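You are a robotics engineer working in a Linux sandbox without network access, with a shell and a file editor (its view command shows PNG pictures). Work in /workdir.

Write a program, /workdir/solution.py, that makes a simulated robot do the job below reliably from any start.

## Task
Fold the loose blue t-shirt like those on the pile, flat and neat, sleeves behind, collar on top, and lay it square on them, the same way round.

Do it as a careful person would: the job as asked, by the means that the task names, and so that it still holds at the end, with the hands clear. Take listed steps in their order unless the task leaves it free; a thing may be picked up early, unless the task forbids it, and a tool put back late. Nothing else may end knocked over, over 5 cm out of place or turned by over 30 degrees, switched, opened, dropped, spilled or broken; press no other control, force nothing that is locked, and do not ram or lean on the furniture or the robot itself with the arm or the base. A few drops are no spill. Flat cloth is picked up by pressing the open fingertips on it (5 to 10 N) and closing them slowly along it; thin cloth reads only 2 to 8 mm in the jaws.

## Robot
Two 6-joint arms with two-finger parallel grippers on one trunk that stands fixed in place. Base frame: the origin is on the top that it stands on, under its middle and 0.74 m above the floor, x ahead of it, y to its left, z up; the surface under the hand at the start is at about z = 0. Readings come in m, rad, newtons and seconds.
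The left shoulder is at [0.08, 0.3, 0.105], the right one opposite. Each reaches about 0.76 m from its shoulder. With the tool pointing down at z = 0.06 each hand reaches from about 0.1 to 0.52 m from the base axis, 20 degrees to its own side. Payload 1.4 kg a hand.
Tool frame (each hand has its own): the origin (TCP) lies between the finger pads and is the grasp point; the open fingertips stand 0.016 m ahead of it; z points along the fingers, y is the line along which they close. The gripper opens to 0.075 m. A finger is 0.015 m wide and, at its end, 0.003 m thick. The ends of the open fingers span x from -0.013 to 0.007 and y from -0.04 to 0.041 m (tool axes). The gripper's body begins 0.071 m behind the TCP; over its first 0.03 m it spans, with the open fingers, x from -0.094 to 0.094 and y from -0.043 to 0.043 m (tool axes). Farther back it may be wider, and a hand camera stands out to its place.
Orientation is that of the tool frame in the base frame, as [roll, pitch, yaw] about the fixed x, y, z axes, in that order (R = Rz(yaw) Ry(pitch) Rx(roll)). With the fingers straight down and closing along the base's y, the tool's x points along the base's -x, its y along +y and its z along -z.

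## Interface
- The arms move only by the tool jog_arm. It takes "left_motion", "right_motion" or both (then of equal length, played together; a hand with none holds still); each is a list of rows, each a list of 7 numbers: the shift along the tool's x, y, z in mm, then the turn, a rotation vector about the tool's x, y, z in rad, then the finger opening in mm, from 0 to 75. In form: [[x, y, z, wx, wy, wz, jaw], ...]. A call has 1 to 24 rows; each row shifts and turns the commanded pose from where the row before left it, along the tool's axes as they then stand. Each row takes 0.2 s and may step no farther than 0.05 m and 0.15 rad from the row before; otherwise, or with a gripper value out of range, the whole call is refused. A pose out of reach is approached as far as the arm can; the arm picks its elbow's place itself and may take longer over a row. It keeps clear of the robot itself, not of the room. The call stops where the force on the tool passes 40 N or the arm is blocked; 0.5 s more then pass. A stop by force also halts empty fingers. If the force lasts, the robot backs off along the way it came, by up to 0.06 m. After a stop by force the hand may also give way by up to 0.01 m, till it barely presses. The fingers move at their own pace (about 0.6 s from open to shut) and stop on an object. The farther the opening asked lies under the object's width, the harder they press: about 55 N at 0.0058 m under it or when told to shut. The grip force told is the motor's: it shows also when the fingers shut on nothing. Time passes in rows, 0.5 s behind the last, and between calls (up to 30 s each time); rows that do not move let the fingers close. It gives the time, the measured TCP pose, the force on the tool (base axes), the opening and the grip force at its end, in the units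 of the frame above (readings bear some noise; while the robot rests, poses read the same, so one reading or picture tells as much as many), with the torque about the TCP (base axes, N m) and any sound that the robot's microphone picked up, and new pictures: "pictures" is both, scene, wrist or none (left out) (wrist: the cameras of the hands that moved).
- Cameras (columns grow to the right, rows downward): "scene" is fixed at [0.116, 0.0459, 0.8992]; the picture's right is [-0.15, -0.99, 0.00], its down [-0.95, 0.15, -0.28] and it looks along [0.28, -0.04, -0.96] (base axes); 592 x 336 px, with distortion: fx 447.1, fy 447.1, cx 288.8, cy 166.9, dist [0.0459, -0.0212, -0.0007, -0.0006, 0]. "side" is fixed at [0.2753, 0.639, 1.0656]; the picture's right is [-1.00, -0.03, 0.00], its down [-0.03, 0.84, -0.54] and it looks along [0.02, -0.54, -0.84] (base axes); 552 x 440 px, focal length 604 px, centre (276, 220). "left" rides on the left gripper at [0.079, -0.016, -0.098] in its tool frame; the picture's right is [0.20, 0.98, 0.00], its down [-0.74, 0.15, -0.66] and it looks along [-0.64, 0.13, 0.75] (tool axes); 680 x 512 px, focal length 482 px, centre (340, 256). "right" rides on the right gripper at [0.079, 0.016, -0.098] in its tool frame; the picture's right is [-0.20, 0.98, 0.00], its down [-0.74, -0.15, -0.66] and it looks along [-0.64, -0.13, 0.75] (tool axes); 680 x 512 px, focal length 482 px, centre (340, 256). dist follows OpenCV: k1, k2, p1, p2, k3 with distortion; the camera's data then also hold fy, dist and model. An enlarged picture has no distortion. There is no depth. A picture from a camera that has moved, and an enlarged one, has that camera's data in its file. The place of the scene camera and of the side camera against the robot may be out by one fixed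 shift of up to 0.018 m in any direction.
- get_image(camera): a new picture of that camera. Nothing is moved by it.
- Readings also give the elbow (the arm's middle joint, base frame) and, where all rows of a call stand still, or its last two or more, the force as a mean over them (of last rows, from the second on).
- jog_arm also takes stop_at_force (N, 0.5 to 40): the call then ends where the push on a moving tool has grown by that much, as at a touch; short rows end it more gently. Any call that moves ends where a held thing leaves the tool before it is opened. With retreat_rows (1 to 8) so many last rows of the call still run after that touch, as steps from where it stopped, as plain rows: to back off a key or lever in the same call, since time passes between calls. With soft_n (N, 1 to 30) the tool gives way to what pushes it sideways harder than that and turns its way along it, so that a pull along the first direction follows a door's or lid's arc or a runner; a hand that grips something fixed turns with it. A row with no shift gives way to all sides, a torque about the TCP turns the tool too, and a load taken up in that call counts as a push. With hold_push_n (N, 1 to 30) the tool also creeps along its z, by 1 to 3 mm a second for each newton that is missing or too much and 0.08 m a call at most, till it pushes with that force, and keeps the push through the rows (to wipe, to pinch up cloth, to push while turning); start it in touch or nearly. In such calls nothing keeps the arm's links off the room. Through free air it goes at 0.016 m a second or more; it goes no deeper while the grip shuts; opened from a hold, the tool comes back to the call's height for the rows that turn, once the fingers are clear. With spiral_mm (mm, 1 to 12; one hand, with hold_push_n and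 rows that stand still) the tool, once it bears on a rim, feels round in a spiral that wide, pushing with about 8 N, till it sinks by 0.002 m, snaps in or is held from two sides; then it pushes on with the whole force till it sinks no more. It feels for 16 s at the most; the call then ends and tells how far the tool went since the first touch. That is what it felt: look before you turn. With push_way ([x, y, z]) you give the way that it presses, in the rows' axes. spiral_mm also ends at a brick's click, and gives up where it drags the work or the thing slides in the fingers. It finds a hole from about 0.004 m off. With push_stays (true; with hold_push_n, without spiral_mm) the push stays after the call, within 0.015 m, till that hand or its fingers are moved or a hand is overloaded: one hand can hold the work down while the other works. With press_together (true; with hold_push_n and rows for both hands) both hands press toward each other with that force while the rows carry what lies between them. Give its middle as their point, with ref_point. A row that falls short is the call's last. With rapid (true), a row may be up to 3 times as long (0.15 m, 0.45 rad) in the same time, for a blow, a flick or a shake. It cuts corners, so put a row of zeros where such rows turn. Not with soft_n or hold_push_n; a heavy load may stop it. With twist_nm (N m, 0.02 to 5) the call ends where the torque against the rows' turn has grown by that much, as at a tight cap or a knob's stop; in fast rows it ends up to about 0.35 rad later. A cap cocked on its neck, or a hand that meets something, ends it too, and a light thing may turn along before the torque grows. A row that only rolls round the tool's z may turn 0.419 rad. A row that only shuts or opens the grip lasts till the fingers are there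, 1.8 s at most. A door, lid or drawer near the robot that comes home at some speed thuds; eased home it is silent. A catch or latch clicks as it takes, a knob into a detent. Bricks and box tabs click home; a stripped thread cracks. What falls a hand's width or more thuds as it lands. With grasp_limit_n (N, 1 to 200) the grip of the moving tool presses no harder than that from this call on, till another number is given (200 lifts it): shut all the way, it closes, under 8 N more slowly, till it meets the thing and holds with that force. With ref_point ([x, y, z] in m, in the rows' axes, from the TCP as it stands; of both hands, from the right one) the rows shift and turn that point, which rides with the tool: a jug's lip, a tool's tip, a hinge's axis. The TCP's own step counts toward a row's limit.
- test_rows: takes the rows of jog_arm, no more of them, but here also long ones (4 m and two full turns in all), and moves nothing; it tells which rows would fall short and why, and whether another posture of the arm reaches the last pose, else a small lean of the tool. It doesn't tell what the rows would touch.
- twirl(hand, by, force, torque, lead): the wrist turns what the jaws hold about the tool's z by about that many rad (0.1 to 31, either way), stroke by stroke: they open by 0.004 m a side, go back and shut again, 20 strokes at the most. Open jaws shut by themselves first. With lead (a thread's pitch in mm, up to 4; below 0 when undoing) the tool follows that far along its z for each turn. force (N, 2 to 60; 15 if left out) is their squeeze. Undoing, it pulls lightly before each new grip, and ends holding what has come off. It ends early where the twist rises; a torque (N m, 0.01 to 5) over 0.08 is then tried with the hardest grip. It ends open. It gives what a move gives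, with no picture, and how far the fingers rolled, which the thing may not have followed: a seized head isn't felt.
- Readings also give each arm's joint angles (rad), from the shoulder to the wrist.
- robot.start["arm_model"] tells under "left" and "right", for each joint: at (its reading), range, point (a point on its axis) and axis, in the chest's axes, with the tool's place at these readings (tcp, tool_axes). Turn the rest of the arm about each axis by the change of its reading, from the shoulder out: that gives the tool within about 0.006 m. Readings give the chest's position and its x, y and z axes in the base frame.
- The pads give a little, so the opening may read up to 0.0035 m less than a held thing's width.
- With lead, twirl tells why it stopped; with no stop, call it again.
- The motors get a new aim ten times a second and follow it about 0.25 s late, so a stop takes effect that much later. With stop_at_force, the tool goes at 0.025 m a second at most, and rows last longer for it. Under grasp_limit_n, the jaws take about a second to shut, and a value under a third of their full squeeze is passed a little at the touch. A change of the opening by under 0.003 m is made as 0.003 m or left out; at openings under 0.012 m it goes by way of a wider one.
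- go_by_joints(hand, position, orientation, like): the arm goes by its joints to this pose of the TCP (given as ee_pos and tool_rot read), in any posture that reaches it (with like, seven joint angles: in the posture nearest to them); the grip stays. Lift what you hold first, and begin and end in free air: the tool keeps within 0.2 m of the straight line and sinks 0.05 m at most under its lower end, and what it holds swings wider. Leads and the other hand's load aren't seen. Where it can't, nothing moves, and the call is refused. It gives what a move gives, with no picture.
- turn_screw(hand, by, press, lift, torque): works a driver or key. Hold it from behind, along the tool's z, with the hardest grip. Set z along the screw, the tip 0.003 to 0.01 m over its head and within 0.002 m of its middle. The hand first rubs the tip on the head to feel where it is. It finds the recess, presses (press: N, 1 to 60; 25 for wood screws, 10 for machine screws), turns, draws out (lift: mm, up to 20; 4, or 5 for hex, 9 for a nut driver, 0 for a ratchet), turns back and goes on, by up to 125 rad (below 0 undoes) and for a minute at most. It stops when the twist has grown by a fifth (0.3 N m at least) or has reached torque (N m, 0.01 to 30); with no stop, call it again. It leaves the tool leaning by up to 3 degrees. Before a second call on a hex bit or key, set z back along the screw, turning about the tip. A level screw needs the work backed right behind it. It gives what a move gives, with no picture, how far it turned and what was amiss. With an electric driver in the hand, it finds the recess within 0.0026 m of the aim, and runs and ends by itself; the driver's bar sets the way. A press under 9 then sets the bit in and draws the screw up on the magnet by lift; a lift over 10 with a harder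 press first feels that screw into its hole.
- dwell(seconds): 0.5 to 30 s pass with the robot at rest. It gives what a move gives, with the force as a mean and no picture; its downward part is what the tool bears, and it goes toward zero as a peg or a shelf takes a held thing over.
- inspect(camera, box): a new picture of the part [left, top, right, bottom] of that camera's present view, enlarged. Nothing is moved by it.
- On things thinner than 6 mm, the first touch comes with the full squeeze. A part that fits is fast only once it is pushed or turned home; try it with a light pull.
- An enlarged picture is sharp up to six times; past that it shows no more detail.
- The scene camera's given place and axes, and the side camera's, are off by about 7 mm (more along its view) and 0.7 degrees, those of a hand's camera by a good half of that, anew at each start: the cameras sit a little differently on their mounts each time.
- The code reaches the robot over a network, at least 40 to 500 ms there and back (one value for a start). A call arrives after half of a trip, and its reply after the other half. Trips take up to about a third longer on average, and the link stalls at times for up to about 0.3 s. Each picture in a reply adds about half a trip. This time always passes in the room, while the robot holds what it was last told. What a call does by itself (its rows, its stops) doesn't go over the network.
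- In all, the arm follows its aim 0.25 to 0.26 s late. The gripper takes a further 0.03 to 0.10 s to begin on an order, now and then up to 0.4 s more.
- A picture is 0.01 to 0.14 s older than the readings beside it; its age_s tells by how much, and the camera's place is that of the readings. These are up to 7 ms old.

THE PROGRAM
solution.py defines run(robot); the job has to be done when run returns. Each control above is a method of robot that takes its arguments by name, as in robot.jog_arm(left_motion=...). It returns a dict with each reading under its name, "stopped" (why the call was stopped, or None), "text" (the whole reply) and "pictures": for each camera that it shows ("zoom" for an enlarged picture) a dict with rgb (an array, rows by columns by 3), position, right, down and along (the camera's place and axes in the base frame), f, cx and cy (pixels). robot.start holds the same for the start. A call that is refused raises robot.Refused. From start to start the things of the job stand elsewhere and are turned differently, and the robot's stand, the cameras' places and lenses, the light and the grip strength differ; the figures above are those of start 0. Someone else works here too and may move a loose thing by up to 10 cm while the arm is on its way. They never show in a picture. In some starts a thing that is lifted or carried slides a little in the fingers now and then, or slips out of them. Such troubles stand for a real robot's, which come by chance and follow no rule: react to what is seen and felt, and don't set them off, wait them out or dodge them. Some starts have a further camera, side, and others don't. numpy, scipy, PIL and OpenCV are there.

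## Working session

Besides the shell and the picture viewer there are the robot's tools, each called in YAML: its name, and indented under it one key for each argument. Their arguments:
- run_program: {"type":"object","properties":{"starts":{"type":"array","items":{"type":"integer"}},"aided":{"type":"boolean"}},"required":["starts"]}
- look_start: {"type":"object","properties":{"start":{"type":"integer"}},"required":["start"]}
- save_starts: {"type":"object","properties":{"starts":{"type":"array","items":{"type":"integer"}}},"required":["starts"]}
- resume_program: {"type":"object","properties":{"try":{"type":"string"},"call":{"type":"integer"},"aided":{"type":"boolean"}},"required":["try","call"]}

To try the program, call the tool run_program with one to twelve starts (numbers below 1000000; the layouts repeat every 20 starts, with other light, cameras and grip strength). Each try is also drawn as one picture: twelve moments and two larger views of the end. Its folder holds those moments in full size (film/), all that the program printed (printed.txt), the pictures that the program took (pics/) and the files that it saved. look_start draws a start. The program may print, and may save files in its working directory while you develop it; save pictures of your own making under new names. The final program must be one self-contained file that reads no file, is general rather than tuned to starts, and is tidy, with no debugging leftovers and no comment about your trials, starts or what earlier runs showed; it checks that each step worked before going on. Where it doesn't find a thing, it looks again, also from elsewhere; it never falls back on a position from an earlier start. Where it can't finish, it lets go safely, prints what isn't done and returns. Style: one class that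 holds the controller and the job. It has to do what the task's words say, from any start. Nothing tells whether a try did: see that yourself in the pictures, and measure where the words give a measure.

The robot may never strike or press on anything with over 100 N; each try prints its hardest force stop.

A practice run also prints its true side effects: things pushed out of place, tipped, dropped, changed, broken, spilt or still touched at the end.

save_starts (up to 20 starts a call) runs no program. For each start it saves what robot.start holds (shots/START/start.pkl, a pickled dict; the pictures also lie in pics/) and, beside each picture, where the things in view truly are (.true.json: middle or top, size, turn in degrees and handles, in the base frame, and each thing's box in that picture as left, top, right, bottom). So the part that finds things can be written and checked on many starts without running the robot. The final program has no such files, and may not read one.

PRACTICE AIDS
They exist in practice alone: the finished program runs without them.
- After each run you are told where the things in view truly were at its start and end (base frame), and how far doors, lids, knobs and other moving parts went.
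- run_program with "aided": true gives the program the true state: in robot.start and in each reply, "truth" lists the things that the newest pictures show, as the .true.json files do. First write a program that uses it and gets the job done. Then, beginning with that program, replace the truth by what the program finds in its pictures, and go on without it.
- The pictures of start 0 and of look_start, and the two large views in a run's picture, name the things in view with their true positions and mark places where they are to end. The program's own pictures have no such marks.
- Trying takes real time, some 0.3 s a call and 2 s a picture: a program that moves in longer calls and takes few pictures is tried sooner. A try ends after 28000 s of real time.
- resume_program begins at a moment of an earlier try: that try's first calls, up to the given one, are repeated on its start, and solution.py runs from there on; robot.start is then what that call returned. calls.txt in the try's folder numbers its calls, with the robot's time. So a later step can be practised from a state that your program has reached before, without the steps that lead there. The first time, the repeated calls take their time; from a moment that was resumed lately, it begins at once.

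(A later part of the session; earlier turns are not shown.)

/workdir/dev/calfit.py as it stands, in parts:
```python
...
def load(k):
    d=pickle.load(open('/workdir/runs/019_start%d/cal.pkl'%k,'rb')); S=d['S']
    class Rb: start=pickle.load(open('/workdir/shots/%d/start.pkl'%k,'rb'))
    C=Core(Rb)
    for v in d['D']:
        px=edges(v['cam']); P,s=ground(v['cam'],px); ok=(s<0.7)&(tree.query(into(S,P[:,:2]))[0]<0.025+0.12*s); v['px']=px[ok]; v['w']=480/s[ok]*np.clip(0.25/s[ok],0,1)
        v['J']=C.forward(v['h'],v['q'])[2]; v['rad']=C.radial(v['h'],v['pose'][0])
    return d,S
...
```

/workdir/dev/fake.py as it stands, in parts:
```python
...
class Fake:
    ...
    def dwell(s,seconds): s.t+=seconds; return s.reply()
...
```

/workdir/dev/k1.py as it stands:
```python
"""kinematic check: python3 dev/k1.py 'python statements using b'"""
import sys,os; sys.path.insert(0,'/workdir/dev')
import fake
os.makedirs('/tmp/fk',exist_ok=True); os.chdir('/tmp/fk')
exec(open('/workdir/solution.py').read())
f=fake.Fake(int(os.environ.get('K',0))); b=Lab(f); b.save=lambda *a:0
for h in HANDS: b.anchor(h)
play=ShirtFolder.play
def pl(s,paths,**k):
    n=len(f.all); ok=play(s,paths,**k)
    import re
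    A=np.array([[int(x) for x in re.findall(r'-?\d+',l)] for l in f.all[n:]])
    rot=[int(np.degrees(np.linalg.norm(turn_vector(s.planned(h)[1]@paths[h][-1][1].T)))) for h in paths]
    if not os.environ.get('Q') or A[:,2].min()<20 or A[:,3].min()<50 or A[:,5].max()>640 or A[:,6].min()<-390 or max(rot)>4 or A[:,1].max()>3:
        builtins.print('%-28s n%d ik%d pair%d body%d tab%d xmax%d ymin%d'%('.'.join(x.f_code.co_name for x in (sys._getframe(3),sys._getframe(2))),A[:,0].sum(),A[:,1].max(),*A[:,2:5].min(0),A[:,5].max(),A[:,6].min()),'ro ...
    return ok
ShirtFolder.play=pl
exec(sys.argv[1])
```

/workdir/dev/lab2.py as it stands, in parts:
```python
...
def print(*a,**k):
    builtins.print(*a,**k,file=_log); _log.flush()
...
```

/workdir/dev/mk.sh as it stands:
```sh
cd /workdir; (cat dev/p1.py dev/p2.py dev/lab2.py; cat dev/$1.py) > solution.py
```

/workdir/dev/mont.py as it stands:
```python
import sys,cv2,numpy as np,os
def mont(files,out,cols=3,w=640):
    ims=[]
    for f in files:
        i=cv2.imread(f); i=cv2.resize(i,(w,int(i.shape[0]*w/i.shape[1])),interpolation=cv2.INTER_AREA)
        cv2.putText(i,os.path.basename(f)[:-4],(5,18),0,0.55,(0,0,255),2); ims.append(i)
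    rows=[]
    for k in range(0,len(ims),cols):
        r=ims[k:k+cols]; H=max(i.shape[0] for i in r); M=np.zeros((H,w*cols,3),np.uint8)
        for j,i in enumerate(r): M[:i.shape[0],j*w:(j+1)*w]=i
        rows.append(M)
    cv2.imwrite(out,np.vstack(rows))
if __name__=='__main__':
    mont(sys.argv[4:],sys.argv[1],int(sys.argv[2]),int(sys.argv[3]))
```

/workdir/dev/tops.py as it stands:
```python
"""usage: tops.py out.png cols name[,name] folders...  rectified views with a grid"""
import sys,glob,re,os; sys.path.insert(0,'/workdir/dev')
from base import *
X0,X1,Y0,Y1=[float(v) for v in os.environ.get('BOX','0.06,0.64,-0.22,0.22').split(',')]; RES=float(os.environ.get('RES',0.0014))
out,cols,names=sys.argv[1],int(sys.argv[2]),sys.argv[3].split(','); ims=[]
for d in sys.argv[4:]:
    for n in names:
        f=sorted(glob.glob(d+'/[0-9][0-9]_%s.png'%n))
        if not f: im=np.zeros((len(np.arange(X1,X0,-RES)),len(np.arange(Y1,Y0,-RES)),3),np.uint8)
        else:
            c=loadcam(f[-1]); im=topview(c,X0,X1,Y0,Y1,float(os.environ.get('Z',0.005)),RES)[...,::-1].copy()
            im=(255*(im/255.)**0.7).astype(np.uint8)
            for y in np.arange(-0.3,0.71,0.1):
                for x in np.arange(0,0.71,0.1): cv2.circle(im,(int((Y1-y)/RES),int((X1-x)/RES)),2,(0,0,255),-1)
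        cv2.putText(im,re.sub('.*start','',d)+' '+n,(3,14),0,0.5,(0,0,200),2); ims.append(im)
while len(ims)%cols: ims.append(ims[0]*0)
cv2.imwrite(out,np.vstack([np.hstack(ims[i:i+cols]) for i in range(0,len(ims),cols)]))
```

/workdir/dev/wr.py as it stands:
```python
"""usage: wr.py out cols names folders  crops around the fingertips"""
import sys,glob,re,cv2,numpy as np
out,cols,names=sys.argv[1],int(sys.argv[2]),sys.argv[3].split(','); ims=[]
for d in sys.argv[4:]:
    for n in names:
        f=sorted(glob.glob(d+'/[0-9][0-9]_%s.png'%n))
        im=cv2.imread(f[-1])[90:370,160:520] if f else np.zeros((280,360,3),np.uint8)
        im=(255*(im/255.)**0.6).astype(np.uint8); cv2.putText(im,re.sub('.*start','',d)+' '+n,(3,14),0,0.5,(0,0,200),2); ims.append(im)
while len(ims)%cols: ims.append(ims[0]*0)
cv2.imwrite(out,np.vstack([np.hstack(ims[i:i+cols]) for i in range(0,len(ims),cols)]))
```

```bash
cd /workdir; BOX=0.06,0.62,-0.17,0.19 RES=0.0018 python3 dev/tops.py tmp/a.png 8 sides,half runs/021_start{0,1,2,3,5,7,8,9,10,12,13,17}; for k in 0 1 2 3 5 7 8 9 10 12 13 17; do echo -n "$k: "; grep -A2 -E "^fold_(side|half).pinch rt|^fold_half rt" runs/021_start$k/log.txt | grep -E "^    [lr]" | awk '{printf "%s%s ",$1,$NF}'; grep -cE "Trace" runs/021_start$k/log.txt; done; grep -B0 -A3 -E "t[0-9.]+ [a-z]" runs/021_start{2,7}/log.txt | cut -c1-200 | head -20
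```

```text
0: lw2.7 rw2.7 lw5.1 rw1.8 lw3.0 rw0.0 0
1: lw2.0 rw2.0 lw6.6 rw2.3 lw3.0 rw2.0 0
2: lw2.2 rw2.5 lw0.0 rw0.0 lw0.0 rw0.0 lw4.2 rw0.0 lw2.0 rw0.0 0
3: lw2.2 rw2.9 lw4.3 rw0.8 lw3.8 rw0.8 0
5: lw2.0 rw0.0 rw0.0 rw0.0 lw0.0 rw0.0 lw0.0 rw0.0 lw0.0 rw0.0 lw0.0 rw0.0 0
7: lw2.5 rw2.9 lw6.1 rw6.1 lw3.2 rw3.2 0
8: lw2.1 rw2.1 lw1.0 rw0.0 rw0.0 rw0.0 lw0.8 rw0.5 0
9: lw2.2 rw2.2 lw0.0 rw0.0 lw0.0 rw0.0 lw0.0 rw0.0 lw0.0 rw0.0 0
10: lw2.1 rw2.1 lw5.2 rw2.6 lw3.1 rw2.3 0
12: lw2.1 rw2.1 lw2.1 rw0.4 rw0.9 lw1.7 rw0.8 0
13: lw2.0 rw1.9 lw5.4 rw0.0 rw0.0 rw1.8 lw2.3 rw1.7 0
17: lw2.1 rw1.2 lw5.1 rw0.0 rw0.0 rw0.0 lw2.7 rw0.0 0
runs/021_start2/log.txt:park.go rt2 t2.8 
runs/021_start2/log.txt-    r p[ 296 -300  131] err[-4  0  1] rot[0 1 0] F[3 2 2] w75.0
runs/021_start2/log.txt:overhead.go rt5 t7.4 
runs/021_start2/log.txt-    l p[269 450 176] err[-2  1 -3] rot[0 1 0] F[2 5 1] w75.0
runs/021_start2/log.txt-[ 0.11   0.1   -0.299] 0.9488711 1.0 [ 0.096  0.087 -0.302]
runs/021_start2/log.txt:slide_shirt.hover.go rt12 t13.2 
runs/021_start2/log.txt-    l p[302 181  67] err[ 0 -1 -1] rot[0 0 0] F[ 1 -1  3] w40.0
runs/021_start2/log.txt-    r p[ 328 -104   72] err[4 3 4] rot[ 0 -1  0] F[-5 -3 -1] w40.0
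runs/021_start2/log.txt:slide_shirt.press rt18 t14.8 
runs/021_start2/log.txt-    l p[300 185  19] err[-3  3  1] rot[ 1  1 -1] F[ 2 -1  8] w40.0
runs/021_start2/log.txt-    r p[ 320 -108   17] err[-3 -1 -1] rot[-1  0  0] F[-1  0  6] w40.0
runs/021_start2/log.txt:slide_shirt rt34 t16.5 
runs/021_start2/log.txt-    l p[247 157  18] err[12 -1  0] rot[ 0 -3 -1] F[5 0 7] w39.8
runs/021_start2/log.txt-    r p[ 338 -119   18] err[-2 -1  0] rot[-1  0  0] F[-6 -3  1] w40.0
runs/021_start2/log.txt:slide_shirt.rise rt44 t17.9 
runs/021_start2/log.txt-    l p[240 158  87] err[ 5  0 -1] rot[ 0 -2  0] F[ 0  1 -3] w40.0
runs/021_start2/log.txt-    r p[ 347 -114   85] err[ 7  4 -3] rot[ 0 -1  1] F[ 1  0 -3] w40.0
runs/021_start2/log.txt:park.go rt46 t20.3 
runs/021_start2/log.txt-    l p[214 472 142] err[-6  2  2] rot[1 1 1] F[-1 -1 -4] w75.0
runs/021_start2/log.txt-    r p[ 299 -302  129] err[-1 -2 -1] rot[-1  1  0] F[4 1 1] w75.0
```

View /workdir/tmp/a.png

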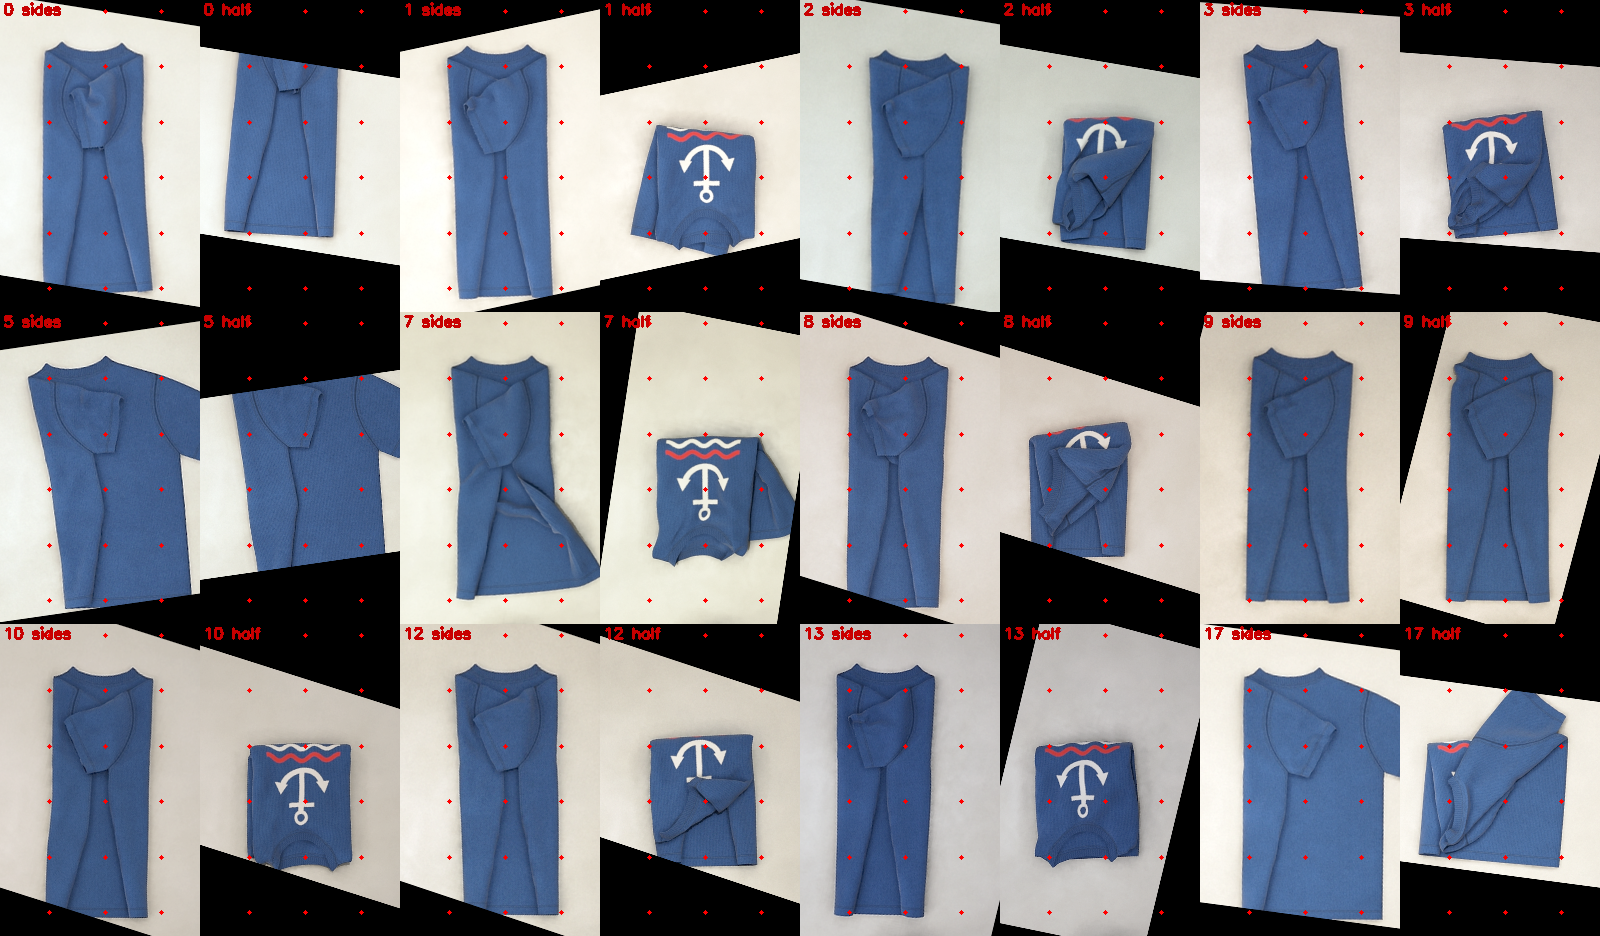

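```bash
cd /workdir; for k in 5 17; do grep -A1 -E "^fold_side.pinch" runs/021_start$k/log.txt | grep -v "^--" | paste - - | cut -c1-150 | sed -n 5,12p; grep -A0 "^cal" runs/021_start$k/log.txt | cut -c1-400; done; for k in 0 3 9 10; do echo $k; grep -A2 -E "^fold_half.pinch(.press)? " runs/021_start$k/log.txt | grep -E "^    [lr]" | head -4 | paste - - | cut -c1-170; done; grep -A3 -iE "t[0-9.]+ .*(force|block)" runs/021_start{2,7}/log.txt | cut -c1-230; python3 dev/wr.py tmp/a.png 4 press_left,pinch_left,press_right,pinch_right runs/021_start{0,3,10}
```

```text
fold_side.pinch.press rt228 t82.6 	    r p[ 399 -228   20] err[-3 -1  2] rot[0 1 0] F[ 1  1 11] w40.2
fold_side.pinch rt231 t85.0 	    r p[ 397 -229   18] err[-16 -18   2] rot[-4  3  0] F[-8 -6  8] w0.0
fold_side.pinch.press rt243 t89.5 	    r p[ 398 -228   20] err[-5 -1  1] rot[0 1 0] F[ 1  0 12] w39.8
fold_side.pinch rt245 t92.0 	    r p[ 393 -233   18] err[-20 -22   2] rot[-5  4  0] F[-7 -6 10] w0.0
calibrate.go rt70 t27.1 
--
calibrate.go rt73 t30.3 
--
calibrate.go rt75 t32.4 
--
calibrate.park.go rt80 t37.8 
--
calibrate.go rt82 t40.0 
--
calibrate.go rt86 t43.2 
--
calibrate.go rt88 t45.4 
--
calibrate.park.go rt91 t49.2 
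--
cal [0.086 0.016 0.008] [np.float64(1.0), np.float64(1.0), np.float64(1.0), np.float64(0.9586206896551724), np.float64(1.0), np.float64(1.0), np.float64(1.0)] {'scene': array([-0.005, -0.002,  0.008, -0.003,  0.   ,  0.006]), 'left': array([ 0.003,  0.002, -0.   , -0.006, -0.   , -0.   ,  0.006,  0.004,  0.007, -0.002,  0.021,  0.009,  0.014,  0.005, -0.027]), 'right': array([ 0.004, -0.004, -0.00
calibrate.go rt55 t27.2 
--
calibrate.go rt59 t30.3 
--
calibrate.go rt61 t32.4 
--
calibrate.park.go rt66 t37.5 
--
calibrate.go rt69 t39.8 
--
calibrate.go rt72 t42.9 
--
calibrate.go rt74 t45.0 
--
calibrate.park.go rt77 t48.7 
--
cal [ 0.091  0.03  -0.009] [np.float64(1.0), np.float64(1.0), np.float64(1.0), np.float64(1.0), np.float64(1.0), np.float64(0.9929078014184397), np.float64(0.9555555555555556)] {'scene': array([-0.002,  0.005,  0.012,  0.004,  0.   , -0.003]), 'left': array([ 0.004, -0.   , -0.   , -0.003,  0.002, -0.002, -0.   , -0.005,  0.005, -0.009,  0.003,  0.004,  0.002,  0.02 ,  0.046]), 'right': array([-0.
0
    l p[518 101  23] err[-6 -2  5] rot[ 0  1 -1] F[ 7 -1  8] w39.9	    r p[514 -59  -7] err[-12  -2 -25] rot[-1  4  1] F[12  4  1] w39.9
    l p[510  99  23] err[ 6 -5  6] rot[-2 -1  0] F[ 9 -2  7] w5.1	    r p[514 -53  16] err[9 4 0] rot[ 2 -1  0] F[11  2  6] w1.8
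3
    l p[513 102  21] err[-7 -2  3] rot[ 0  1 -1] F[ 5 -1 10] w39.5	    r p[536 -45  25] err[4 4 6] rot[ 2 -3  0] F[6 2 9] w40.5
    l p[507  99  22] err[ 7 -3  6] rot[-2 -1  1] F[ 8 -1  7] w4.3	    r p[519 -46  22] err[7 4 6] rot[ 2 -1  0] F[10  2  7] w0.8
9
    l p[535  90  22] err[ 2 -6  0] rot[-2 -4  0] F[ 2 -2  6] w39.8	    r p[526 -82  26] err[0 2 3] rot[ 1 -3  0] F[-8 -3  4] w39.5
    l p[527  89  18] err[12  2  1] rot[-1 -3  0] F[8 0 7] w0.0	    r p[518 -78  21] err[10 -4  4] rot[ 0 -2 -1] F[11  2  8] w0.0
10
    l p[514  83  18] err[-11  -4   0] rot[1 2 0] F[ 8 -2  8] w39.8	    r p[514 -73  19] err[-8  1  1] rot[0 1 0] F[7 2 7] w39.8
    l p[507  81  18] err[ 2 -6  2] rot[-1  0  0] F[10 -2  8] w5.2	    r p[509 -71  20] err[6 3 3] rot[ 1 -1  0] F[11  2  8] w2.6
```

View /workdir/tmp/a.png

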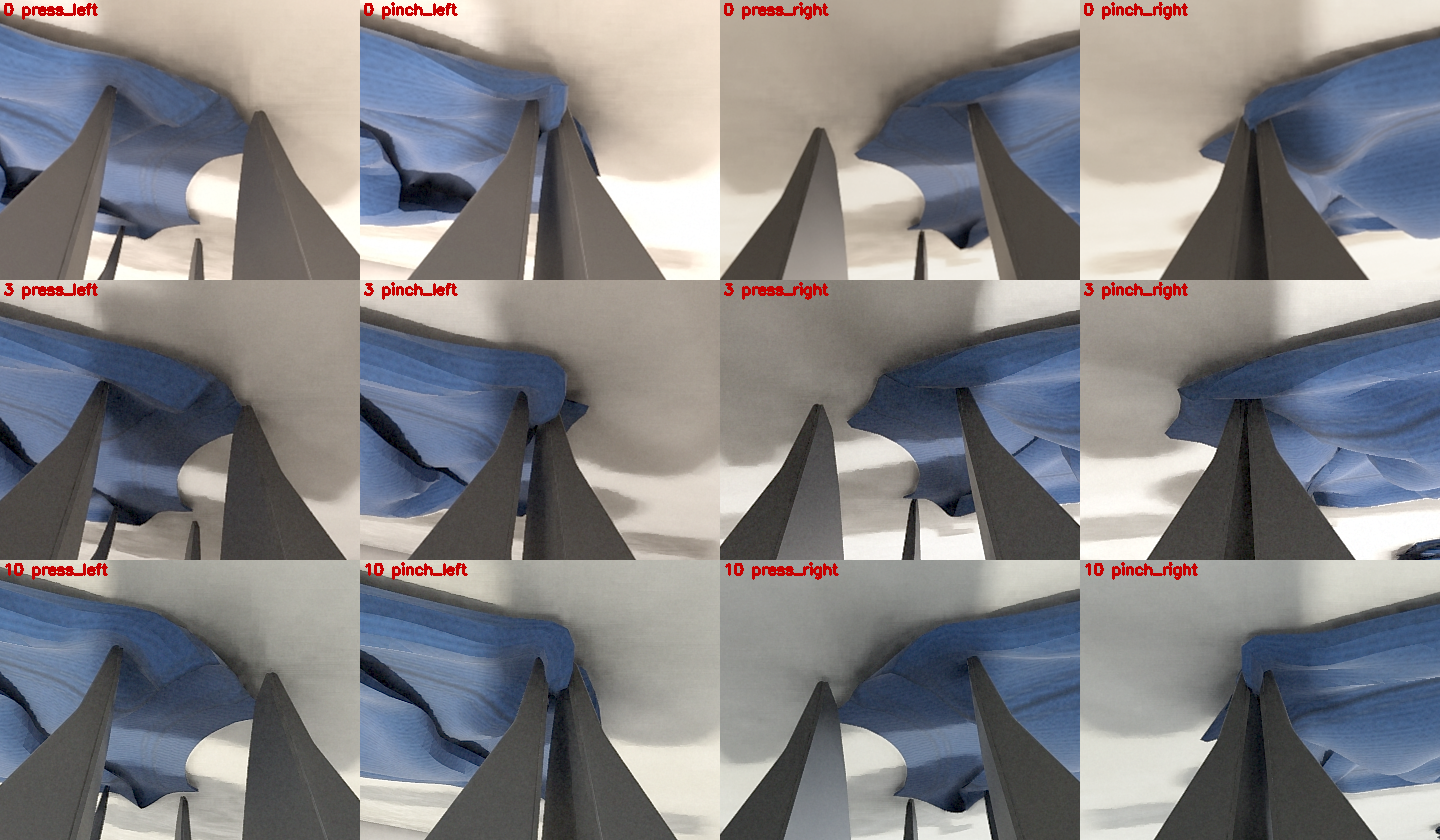

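```bash
cd /workdir; for k in 2 7; do grep -B3 -A3 -E "t[0-9]+\.[0-9] [^ ]" runs/021_start$k/log.txt | grep -vE "^(cal|\[)" | cut -c1-250 | grep -B4 -A3 -iE "force|stop|block" | head -24; done; grep -A1 -E "^fold_side(.pinch|.pinch.press)? rt" runs/021_start{5,7,17}/log.txt -h | grep "^    " | paste - - - | cut -c1-210; python3 dev/mont.py tmp/a.png 3 500 runs/021_start{0,1,2,3,7,12}/*overhead_left.png.none $(for k in 0 2 7; do ls runs/021_start$k/00_*png; done) $(for k in 1 10 13; do ls runs/021_start$k/*overhead_left.png | sed -n 2p; done) 2>/dev/null || python3 dev/mont.py tmp/a.png 3 500 $(for k in 0 2 9; do ls runs/021_start$k/00_*png; done) $(for k in 1 10 13; do ls runs/021_start$k/*overhead_left.png | sed -n 2p; done)
```

```text
    l p[397 263  17] err[-2 -3 -2] rot[0 0 0] F[-2  0  6] w39.8	    l p[410 249  16] err[1 1 0] rot[0 0 1] F[-7  1  2] w2.0	    l p[444 -31  40] err[ 21 -14   8] rot[-5 -6  0] F[-8  6 -2] w2.0
    r p[ 398 -227   20] err[-4  1  2] rot[0 1 0] F[ 0 -1  9] w40.2	    r p[ 399 -226   19] err[-13 -16   2] rot[-3  3  0] F[-7 -6  6] w0.0	    r p[ 399 -228   20] err[-3 -1  2] rot[0 1 0] F[ 1  1 11] w40.2
    r p[ 397 -229   18] err[-16 -18   2] rot[-4  3  0] F[-8 -6  8] w0.0	    r p[ 398 -228   20] err[-5 -1  1] rot[0 1 0] F[ 1  0 12] w39.8	    r p[ 393 -233   18] err[-20 -22   2] rot[-5  4  0] F[-7 -6 10] w0.0
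    r p[427  57  53] err[ 5  1 15] rot[ 7 -8 -1] F[-2 -1  2] w0.0	    l p[391 258  17] err[-2 -2 -1] rot[0 0 0] F[1 0 7] w40.0	    l p[404 245  16] err[-1  2  0] rot[0 0 0] F[-7  1  3] w2.5
    l p[442 -36  44] err[ 22 -14  12] rot[-5 -6  0] F[-10   7  -2] w2.5	    r p[ 398 -231   19] err[-3  2  0] rot[0 1 0] F[ 1 -2  9] w40.0	    r p[ 411 -216   19] err[-1  0  3] rot[0 0 0] F[-6 -2  3] w2.9
    r p[420  48  43] err[ 1 -3  5] rot[ 5 -6 -1] F[-7 -6 -1] w2.9	    l p[405 271  20] err[-3 -3  2] rot[0 1 0] F[ 1  1 10] w39.9	    l p[416 258  19] err[-2  1  3] rot[0 0 0] F[-8  2  3] w2.1
    l p[428  -8  37] err[1 2 5] rot[-1 -2  0] F[-9  8 -2] w2.1	    r p[ 402 -219   15] err[-1  0 -4] rot[0 1 0] F[ 2 -1  8] w39.9	    r p[ 410 -203   15] err[-3 -1 -1] rot[0 1 0] F[-7 -1  2] w1.2
    r p[ 394 -168   44] err[ -34 -232    6] rot[  5  -1 -28] F[0 1 0] w0.0		
```

View /workdir/tmp/a.png

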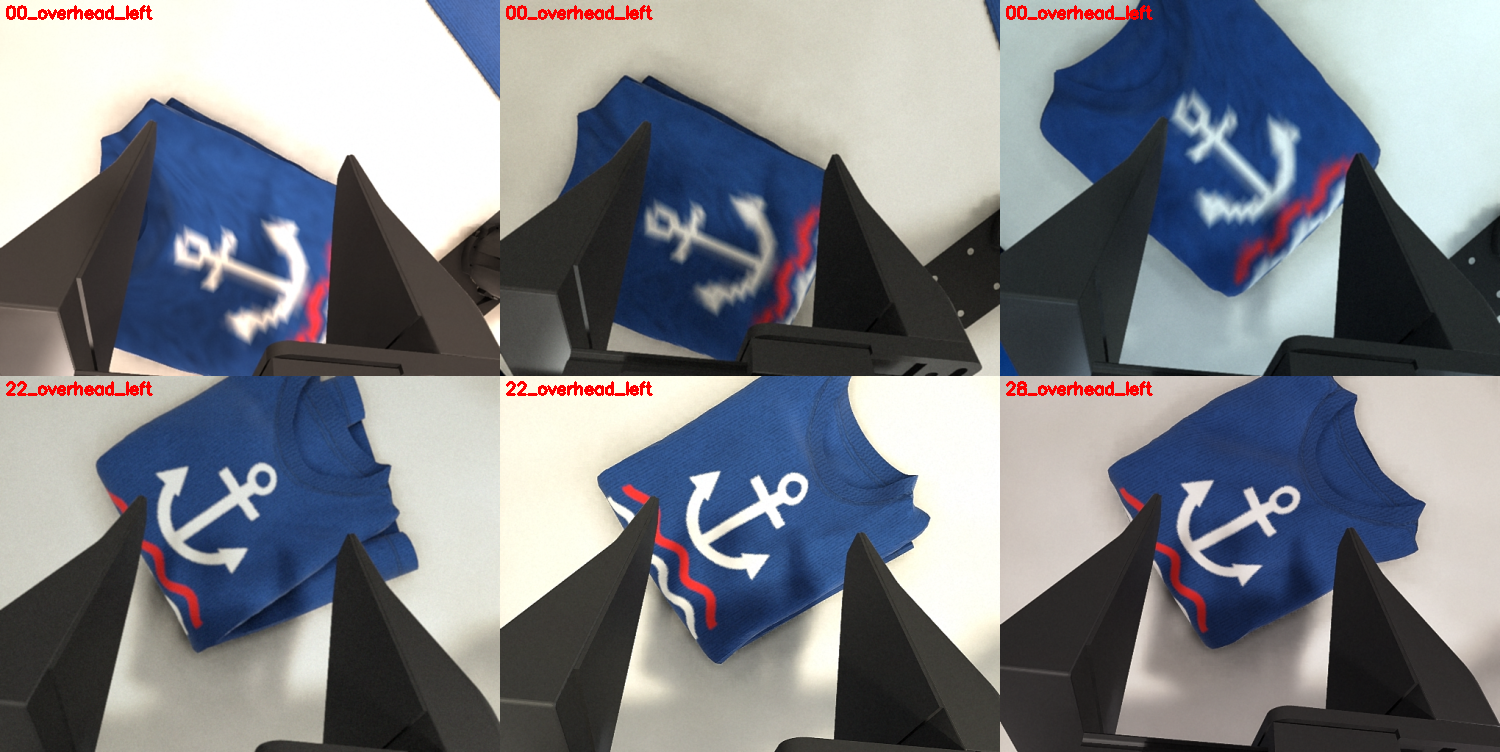

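```bash
cd /workdir; for k in 2 7; do grep -n -B1 "go_by" runs/021_start$k/calls.txt | cut -c1-160 | tail -n +4; done; grep -A2 -E "^fold_half" runs/021_start{2,7}/log.txt -h | grep -v "^--" | cut -c1-100 | paste - - - | cut -c1-220; python3 - <<'EOF'
import pickle,numpy as np
s=pickle.load(open('/workdir/shots/5/start.pkl','rb')); print(s['arm_model']['left']['range'])
EOF
python3 dev/k1.py "
S=np.array([0.086,0.016,0.008]); b.park(*HANDS); b.let_go=lambda *a,**k: builtins.print(b.q['left'],b.lag['left']); b.fold_side('left',S)" | grep -v rot
```

```text
48-48 101.0 s jog_arm
49:49 101.8 s go_by_joints
50:50 102.5 s go_by_joints
--
54-54 109.9 s jog_arm
55:55 110.7 s go_by_joints
56:56 111.5 s go_by_joints
33-33 64.0 s jog_arm
34:34 64.9 s go_by_joints
--
45-45 91.5 s jog_arm
46:46 92.5 s go_by_joints
47:47 93.3 s go_by_joints
fold_half.pinch.press rt287 t93.6 	    l p[514  50  24] err[ 1 -6  6] rot[-1 -2  0] F[-3  2  3] w40.0	    r p[ 497 -107   20] err[-4 -1  2] rot[0 0 1] F[-2 -2  8] w39.5
fold_half.pinch rt312 t96.1 	    l p[506  46  41] err[ 14 -11  25] rot[-5 -5  0] F[-7  4  5] w0.0	    r p[ 503 -105   19] err[22 -1  3] rot[ 1 -4  0] F[11  0  5] w0.0
fold_half.let_go rt330 t98.0 	    l p[500  53  42] err[ -3  -3 -14] rot[-1  1  1] F[ 0  0 -4] w30.0	    r p[ 496 -107   65] err[ 4 -2  8] rot[ 0 -2  0] F[-9 -2 -1] w30.0
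fold_half.pinch.press rt352 t102.5 	    l p[518  53  28] err[ 5 -3  9] rot[-3 -5  1] F[ 1 -1  1] w39.8	    r p[ 496 -107   22] err[-7 -1  3] rot[0 1 1] F[ 2 -1  0] w39.8
fold_half.pinch rt372 t104.9 	    l p[505  53  30] err[12 -4 14] rot[-2 -4  0] F[-7  4  5] w0.0	    r p[ 502 -106   18] err[20 -1  2] rot[ 0 -4  0] F[9 0 8] w0.0
fold_half.let_go rt391 t106.9 	    l p[504  56  52] err[ 1  0 -5] rot[-1 -4  2] F[ 4 -2 -1] w30.2	    r p[ 497 -106   65] err[ 5 -1  9] rot[ 0 -2  0] F[-8 -2 -1] w30.2
fold_half.pinch.press rt427 t111.5 	    l p[519  53  28] err[ 5 -3  8] rot[-4 -7  2] F[-1  0  0] w40.3	    r p[ 499 -107   24] err[-4 -1  3] rot[0 1 0] F[1 1 0] w40.0
fold_half.pinch rt446 t113.8 	    l p[505  56  26] err[11 -1  9] rot[-2 -5  1] F[-2  3  8] w4.2	    r p[ 505 -107   19] err[22 -2  2] rot[ 0 -5  0] F[ 8  0 10] w0.0
fold_half.let_go rt458 t115.7 	    r p[ 500 -106   65] err[ 7 -1  9] rot[ 0 -3  0] F[-10  -2  -2] w29.4	fold_half rt497 t122.6 
    l p[212  81  39] err[-1  2 -3] rot[1 1 0] F[ 0 -2  3] w2.0	    r p[196 -97  36] err[-5 -9 -6] rot[-2  1  0] F[-2  0  1] w0.0	fold_half.let_go rt509 t125.0 
    l p[199  76 104] err[ 4 -4  2] rot[-1 -1  1] F[ 1  0 -4] w30.0	    r p[187 -81 105] err[3 6 3] rot[ 1 -1 -1] F[ 2  0 -2] w30.0	fold_half.park.go rt511 t130.2 
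    l p[218 471 140] err[-2  1  0] rot[1 0 0] F[-2 -4 -4] w75.0	    r p[ 299 -302  131] err[-1 -2  1] rot[0 0 0] F[-4  1 -2] w74.8	fold_half.pinch.press rt281 t93.3 
    l p[508  85  29] err[-8 -3 10] rot[ 1  1 -1] F[2 0 1] w47.5	    r p[511 -68  25] err[-7  1  7] rot[-1  2  0] F[-3  0 -2] w47.9	fold_half.pinch rt306 t95.8 
    l p[501  84  19] err[10 -4  3] rot[-1 -2  0] F[ 9 -1  6] w6.1	    r p[501 -68  24] err[7 2 8] rot[ 1 -2 -1] F[8 1 9] w6.1	fold_half rt388 t103.4 
    l p[218  82  43] err[-1 -4  1] rot[-1  0  0] F[-1 -1  4] w3.2	    r p[223 -73  43] err[2 4 1] rot[1 0 0] F[0 0 4] w3.2	fold_half.let_go rt457 t110.6 
    l p[204  83 104] err[ 2 -3  2] rot[-1 -1  1] F[ 1  1 -2] w30.2	    r p[208 -73 104] err[4 3 2] rot[ 1 -1  0] F[ 1  0 -3] w30.6	fold_half.park.go rt465 t115.7 
    l p[219 471 142] err[-1  1  2] rot[0 0 0] F[-4 -4 -3] w74.9	    r p[ 299 -301  131] err[-1 -1  1] rot[ 0  0 -1] F[-5  0 -4] w74.9	
[[-2.58309, 3.01942], [-1.53589, 2.05949], [0.0, 0.0], [0.03491, 3.05433], [-1.53589, 1.53589], [0.03491, 3.10669], [-2.05949, 2.05949]]
[0.661 1.111 0.495 1.486 1.569 0.674] [-0.004  0.013 -0.023  0.018  0.018 -0.02 ]
```

```bash
cd /workdir; sed -n 28,36p runs/021_start7/calls.txt; grep -A2 -E "^fold_side" runs/021_start7/log.txt | cut -c1-330 | grep -v "^--" | head -24; grep "^cal " runs/021_start{5,7,17,0,2}/log.txt | sed -E "s/\[np.*'left': array//; s/ +/ /g" | cut -c1-330; python3 - <<'EOF'
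import pickle,numpy as np
s=pickle.load(open('/workdir/shots/7/start.pkl','rb')); m=s['arm_model']['left']; print(np.round(m['point'],3),np.round(m['axis'],2),m['at'],m['tcp'])
EOF
```

```text
28 47.1 s jog_arm
29 54.1 s jog_arm
30 55.7 s jog_arm
31 58.2 s jog_arm
32 62.2 s jog_arm
33 64.0 s jog_arm
34 64.9 s go_by_joints
35 69.5 s jog_arm
36 71.2 s jog_arm
fold_side.pinch.press rt96 t55.7 
    l p[391 258  17] err[-2 -2 -1] rot[0 0 0] F[1 0 7] w40.0
fold_side.pinch rt112 t58.2 
    l p[404 245  16] err[-1  2  0] rot[0 0 0] F[-7  1  3] w2.5
fold_side rt150 t62.2 
    l p[442 -36  44] err[ 22 -14  12] rot[-5 -6  0] F[-10   7  -2] w2.5
fold_side.let_go rt174 t64.9 
    l p[446 -40  42] err[ 26   8 -60] rot[-5 -6  0] F[ 2 -1  1] w13.7
fold_side.park.go rt189 t69.5 
    l p[222 470 140] err[2 0 0] rot[0 0 0] F[2 3 2] w74.5
pinch.hover.go rt191 t71.2 
fold_side.pinch.press rt193 t72.8 
    r p[ 398 -231   19] err[-3  2  0] rot[0 1 0] F[ 1 -2  9] w40.0
fold_side.pinch rt209 t75.3 
    r p[ 411 -216   19] err[-1  0  3] rot[0 0 0] F[-6 -2  3] w2.9
fold_side rt239 t79.3 
    r p[420  48  43] err[ 1 -3  5] rot[ 5 -6 -1] F[-7 -6 -1] w2.9
fold_side.let_go rt255 t82.0 
    r p[418  74 104] err[ 0  0 -3] rot[ 7 -7 -2] F[ 3  2 -1] w29.5
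fold_side.park.go rt258 t84.8 
    r p[ 298 -301  128] err[-2 -1 -2] rot[-1  0 -1] F[4 1 2] w74.9
sides {'name': 'blue t-shirt', 'centre': [0.329, 0.0, 0.008], 'corners': [[0.516, -0.071, 0.004], [0.513, 0.097, 0.011], [0.11, 0.089, 0.015], [0.147, -0.171, 0.002]], 'top_z': 0.037, 'own_corners': [[0.147, -0.171, 0.002], [0.112, 0.072, 0.007], [0.462, -0.009, 0.016], [0.428, 0.066, 0.022]], 'lies_open': 0.52, 'neck': [0.519, 
runs/021_start5/log.txt:cal [0.086 0.016 0.008] ([ 0.003, 0.002, -0. , -0.006, -0. , -0. , 0.006, 0.004, 0.007, -0.002, 0.021, 0.009, 0.014, 0.005, -0.027]), 'right': array([ 0.004, -0.004, -0.001, 0.006, 0.001, 0.005, 0.001, 0. , 0.004, -0.016, -0.002, 0.01 , 0.008, 0.004, 0.068])}
runs/021_start7/log.txt:cal [0.083 0.009 0.015] ([ 0.001, -0. , 0. , 0. , 0.002, 0.001, 0.009, -0. , 0.004, -0.001, 0.004, 0.022, 0.026, 0.019, -0.009]), 'right': array([ 0.001, -0.005, -0.001, 0.009, 0.001, 0.005, 0.005, -0.002, -0.001, -0.017, -0.016, 0.012, 0.011, -0.027, 0.062])}
runs/021_start17/log.txt:cal [ 0.091 0.03 -0.009] ([ 0.004, -0. , -0. , -0.003, 0.002, -0.002, -0. , -0.005, 0.005, -0.009, 0.003, 0.004, 0.002, 0.02 , 0.046]), 'right': array([-0.002, -0.005, -0. , 0.008, -0.002, 0.004, 0. , -0.002, -0.007, 0.007, -0.011, -0.005, -0.006, 0.027, 0.04 ])}
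runs/021_start0/log.txt:cal [0.09 0.019 0.009] ([ 0.001, 0.001, -0. , -0.008, -0.002, -0.003, 0.008, 0.003, 0.006, -0.004, -0.002, 0.024, 0.026, 0.027, 0.047]), 'right': array([ 0.001, -0.001, 0.001, -0.001, 0.005, 0.001, 0.018, -0.004, 0.01 , -0.003, 0.025, 0.038, 0.047, -0.017, 0.008])}
runs/021_start2/log.txt:cal [ 0.081 0.013 -0.068] ([ 0. , 0.004, -0.003, -0.004, 0.003, -0.004, -0.008, 0.005, 0. , -0.006, -0.003, -0.024, -0.025, 0.013, 0.045]), 'right': array([ 0. , -0.001, -0.001, -0.003, -0.002, 0.002, 0. , 0. , 0.002, -0.012, 0.001, -0.002, 0. , -0.008, 0.029])}
[[ 0.06   0.3   -0.041]
 [ 0.08   0.3    0.   ]
 [ 0.08   0.3    0.   ]
 [ 0.192  0.299  0.239]
 [ 0.444  0.296  0.249]
 [ 0.483  0.296  0.174]
 [ 0.443  0.296  0.14 ]] [[ 0.    0.   -1.  ]
 [ 0.01  1.    0.  ]
 [ 0.    0.    0.  ]
 [ 0.01  1.    0.  ]
 [ 0.01  1.    0.  ]
 [ 1.   -0.01 -0.01]
 [ 0.01  0.02  1.  ]] [0.00995, 0.4393, 0.0, 1.33221, 1.38265, 1.55491, 0.01606] [0.3972, 0.2933, 0.0092]
```

```bash
cd /workdir; cat > dev/e0.py <<'EOF'
def trial(robot):
    r=robot.start
    print({k:r[k] for k in r if k.startswith('left_')},r['text'][-300:])
    for i in range(2):
        r=robot.dwell(seconds=1); print({k:r[k] for k in r if k.startswith('left_')})
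EOF
sh dev/mk.sh e0; python3 dev/k1.py "
b.errors['left']=np.array([ 0.001, -0. , 0. , 0. , 0.002, 0.001, 0.009, -0. , 0.004, -0.001, 0.004, 0.022, 0.026, 0.019, -0.009])
S=np.array([0.083,0.009,0.015]); b.park(*HANDS); b.let_go=lambda *a,**k: builtins.print(b.q['left'],b.lag['left'],b.aim['left'][0],Rotation.from_matrix(b.aim['left'][1]).as_euler('xyz'),f.q['left']); b.fold_side('left',S)" | grep -v " rot"
```

```text
[0.684 1.12  0.468 1.486 1.551 0.708] [-0.006  0.013 -0.023  0.018  0.018 -0.02 ] [ 0.42  -0.026  0.034] [-3.102  0.045 -3.13 ] [0.678 1.132 0.447 1.502 1.569 0.689]
```

resume_program:
  try: "runs/021_start7"
  call: 32

```text
start 7: the program ran to its end; ended at 66 s after 2 calls; force stops 0; side effects: sailor tee is still touched; picture: runs/022_start7/film.png
truly, at the start (base frame, m): blue t-shirt middle [0.378, 0.01, 0.002], its own corners (two of the hem, then the upper outer ends) [[0.202, -0.215, 0.002], [0.109, 0.105, 0.002], [0.418, 0.284, 0.003], [0.558, -0.201, 0.003]], the middle of its top edge [0.573, 0.066, 0.002], 100% lying open; folded blue t-shirt middle [0.24, 0.534, 0.031], turned -61.0 degrees; folded blue t-shirt middle [0.242, 0.523, 0.01], turned -64.0 degrees
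truly, at the end (base frame, m): blue t-shirt middle [0.327, -0.025, 0.006], its own corners (two of the hem, then the upper outer ends) [[0.131, -0.177, 0.002], [0.103, 0.073, 0.007], [0.455, -0.031, 0.01], [0.429, -0.237, 0.001]], the middle of its top edge [0.519, 0.014, 0.002], 73% lying open
```

```bash
cd /workdir; cat runs/022*/log.txt | cut -c1-700
```

```text
{'left_ee_pos': [0.4386, -0.0455, 0.0478], 'left_tool_rot': [-3.004, 0.135, -3.112], 'left_contact_force': [-8.1, 6.4, -3.2], 'left_torque': [-0.46, -0.48, 0.07], 'left_gripper_width': 0.0025, 'left_finger_force': 23.4, 'left_joint angles': [0.679, 1.103, 0.0, 0.445, 1.403, 1.553, 0.702], 'left_elbow': [0.2589, 0.1402, 0.224]} : 0.0749
right_finger_force: 0.1
right_joint angles: [0.0, -0.045, 0.0, 1.845, 1.243, 1.581, 0.01]
right_elbow: [0.0681, -0.2999, 0.369]
left joints allow a turn about the tool's z of: [0.0, -1.396]
chest position: [-0.0001, 0.0, 0.105]
chest axes: [[1.0, 0.0, 0.0], [0.0, 1.0, 0.0], [0.0, 0.0, 1.0]]
{'left_ee_pos': [0.434, -0.0411, 0.0325], 'left_tool_rot': [-3.041, 0.099, -3.115], 'left_contact_force': [2.5, -3.8, 0.0], 'left_mean force': [-2.2, 1.54, -1.02], 'left_torque': [-0.32, -0.24, 0.07], 'left_gripper_width': 0.0025, 'left_finger_force': 23.6, 'left_joint angles': [0.679, 1.131, 0.0, 0.45, 1.419, 1.557, 0.7], 'left_elbow': [0.2619, 0.1368, 0.2169]}
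{'left_ee_pos': [0.434, -0.041, 0.0324], 'left_tool_rot': [-3.041, 0.099, -3.115], 'left_contact_force': [2.9, -1.9, 0.2], 'left_mean force': [3.08, -2.71, -0.06], 'left_torque': [-0.34, -0.23, 0.07], 'left_gripper_width': 0.0025, 'left_finger_force': 23.5, 'left_joint angles': [0.679, 1.131, 0.0, 0.452, 1.419, 1.557, 0.7], 'left_elbow': [0.262, 0.138, 0.217]}
```

```bash
cd /workdir; python3 - <<'EOF'
import glob,json,numpy as np,re
np.set_printoptions(precision=2,suppress=True)
for k in (0,1,2,3,5,7,8,9,10,12,13,17):
    o=[]
    for h in ('left','right'):
        Q=[json.load(open(f))['q'] for f in sorted(glob.glob('runs/021_start%d/[0-9][0-9]_press_%s.json'%(k,h)))]
        o.append(' '.join('%.2f/%.2f'%(q[2],q[3]) for q in Q))
        q=Q[0]
    print(k,' | '.join(o),np.array(q))
import pickle
for k in (0,1,2,4,6,7):
    d=pickle.load(open('runs/019_start%d/cal.pkl'%k,'rb')); print(max(v['q'][3] for v in d['D']),end=' ')
EOF
grep -h "n_\|^C0\|^def \|^POLE" dev/caps.py | head -20
```

```text
0 0.83/1.23 | 0.76/1.18 [ 0.43  1.03  0.76  1.18  1.11 -1.12]
1 0.94/1.16 | 0.49/1.40 [ 0.4   1.14  0.49  1.4   1.07 -1.16]
2 0.38/1.47 | 1.07/1.12 [ 0.34  0.83  1.07  1.12  1.11 -1.16]
3 0.97/1.12 | 0.44/1.33 [ 0.44  1.16  0.44  1.33  1.06 -1.22]
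5 0.93/1.22 0.78/1.32 0.57/1.43 | 0.87/1.31 0.71/1.41 0.59/1.49 [ 0.23  0.94  0.87  1.31  1.08 -1.41]
def frames(K,q):
C0=np.array([
POLE0=np.array([[0,0,0.0, 0,0,0.04, 0.05],[0,0,0.05,-0.05,0,0.6,0.025]])
def segs(F,C):
def segdist(a,b,c,d):
def pair(FL,FR,C):
def body(F,C,Pl):
def kins(m):Traceback (most recent call last):
  File "<stdin>", line 8, in <module>
IndexError: list index out of range
```

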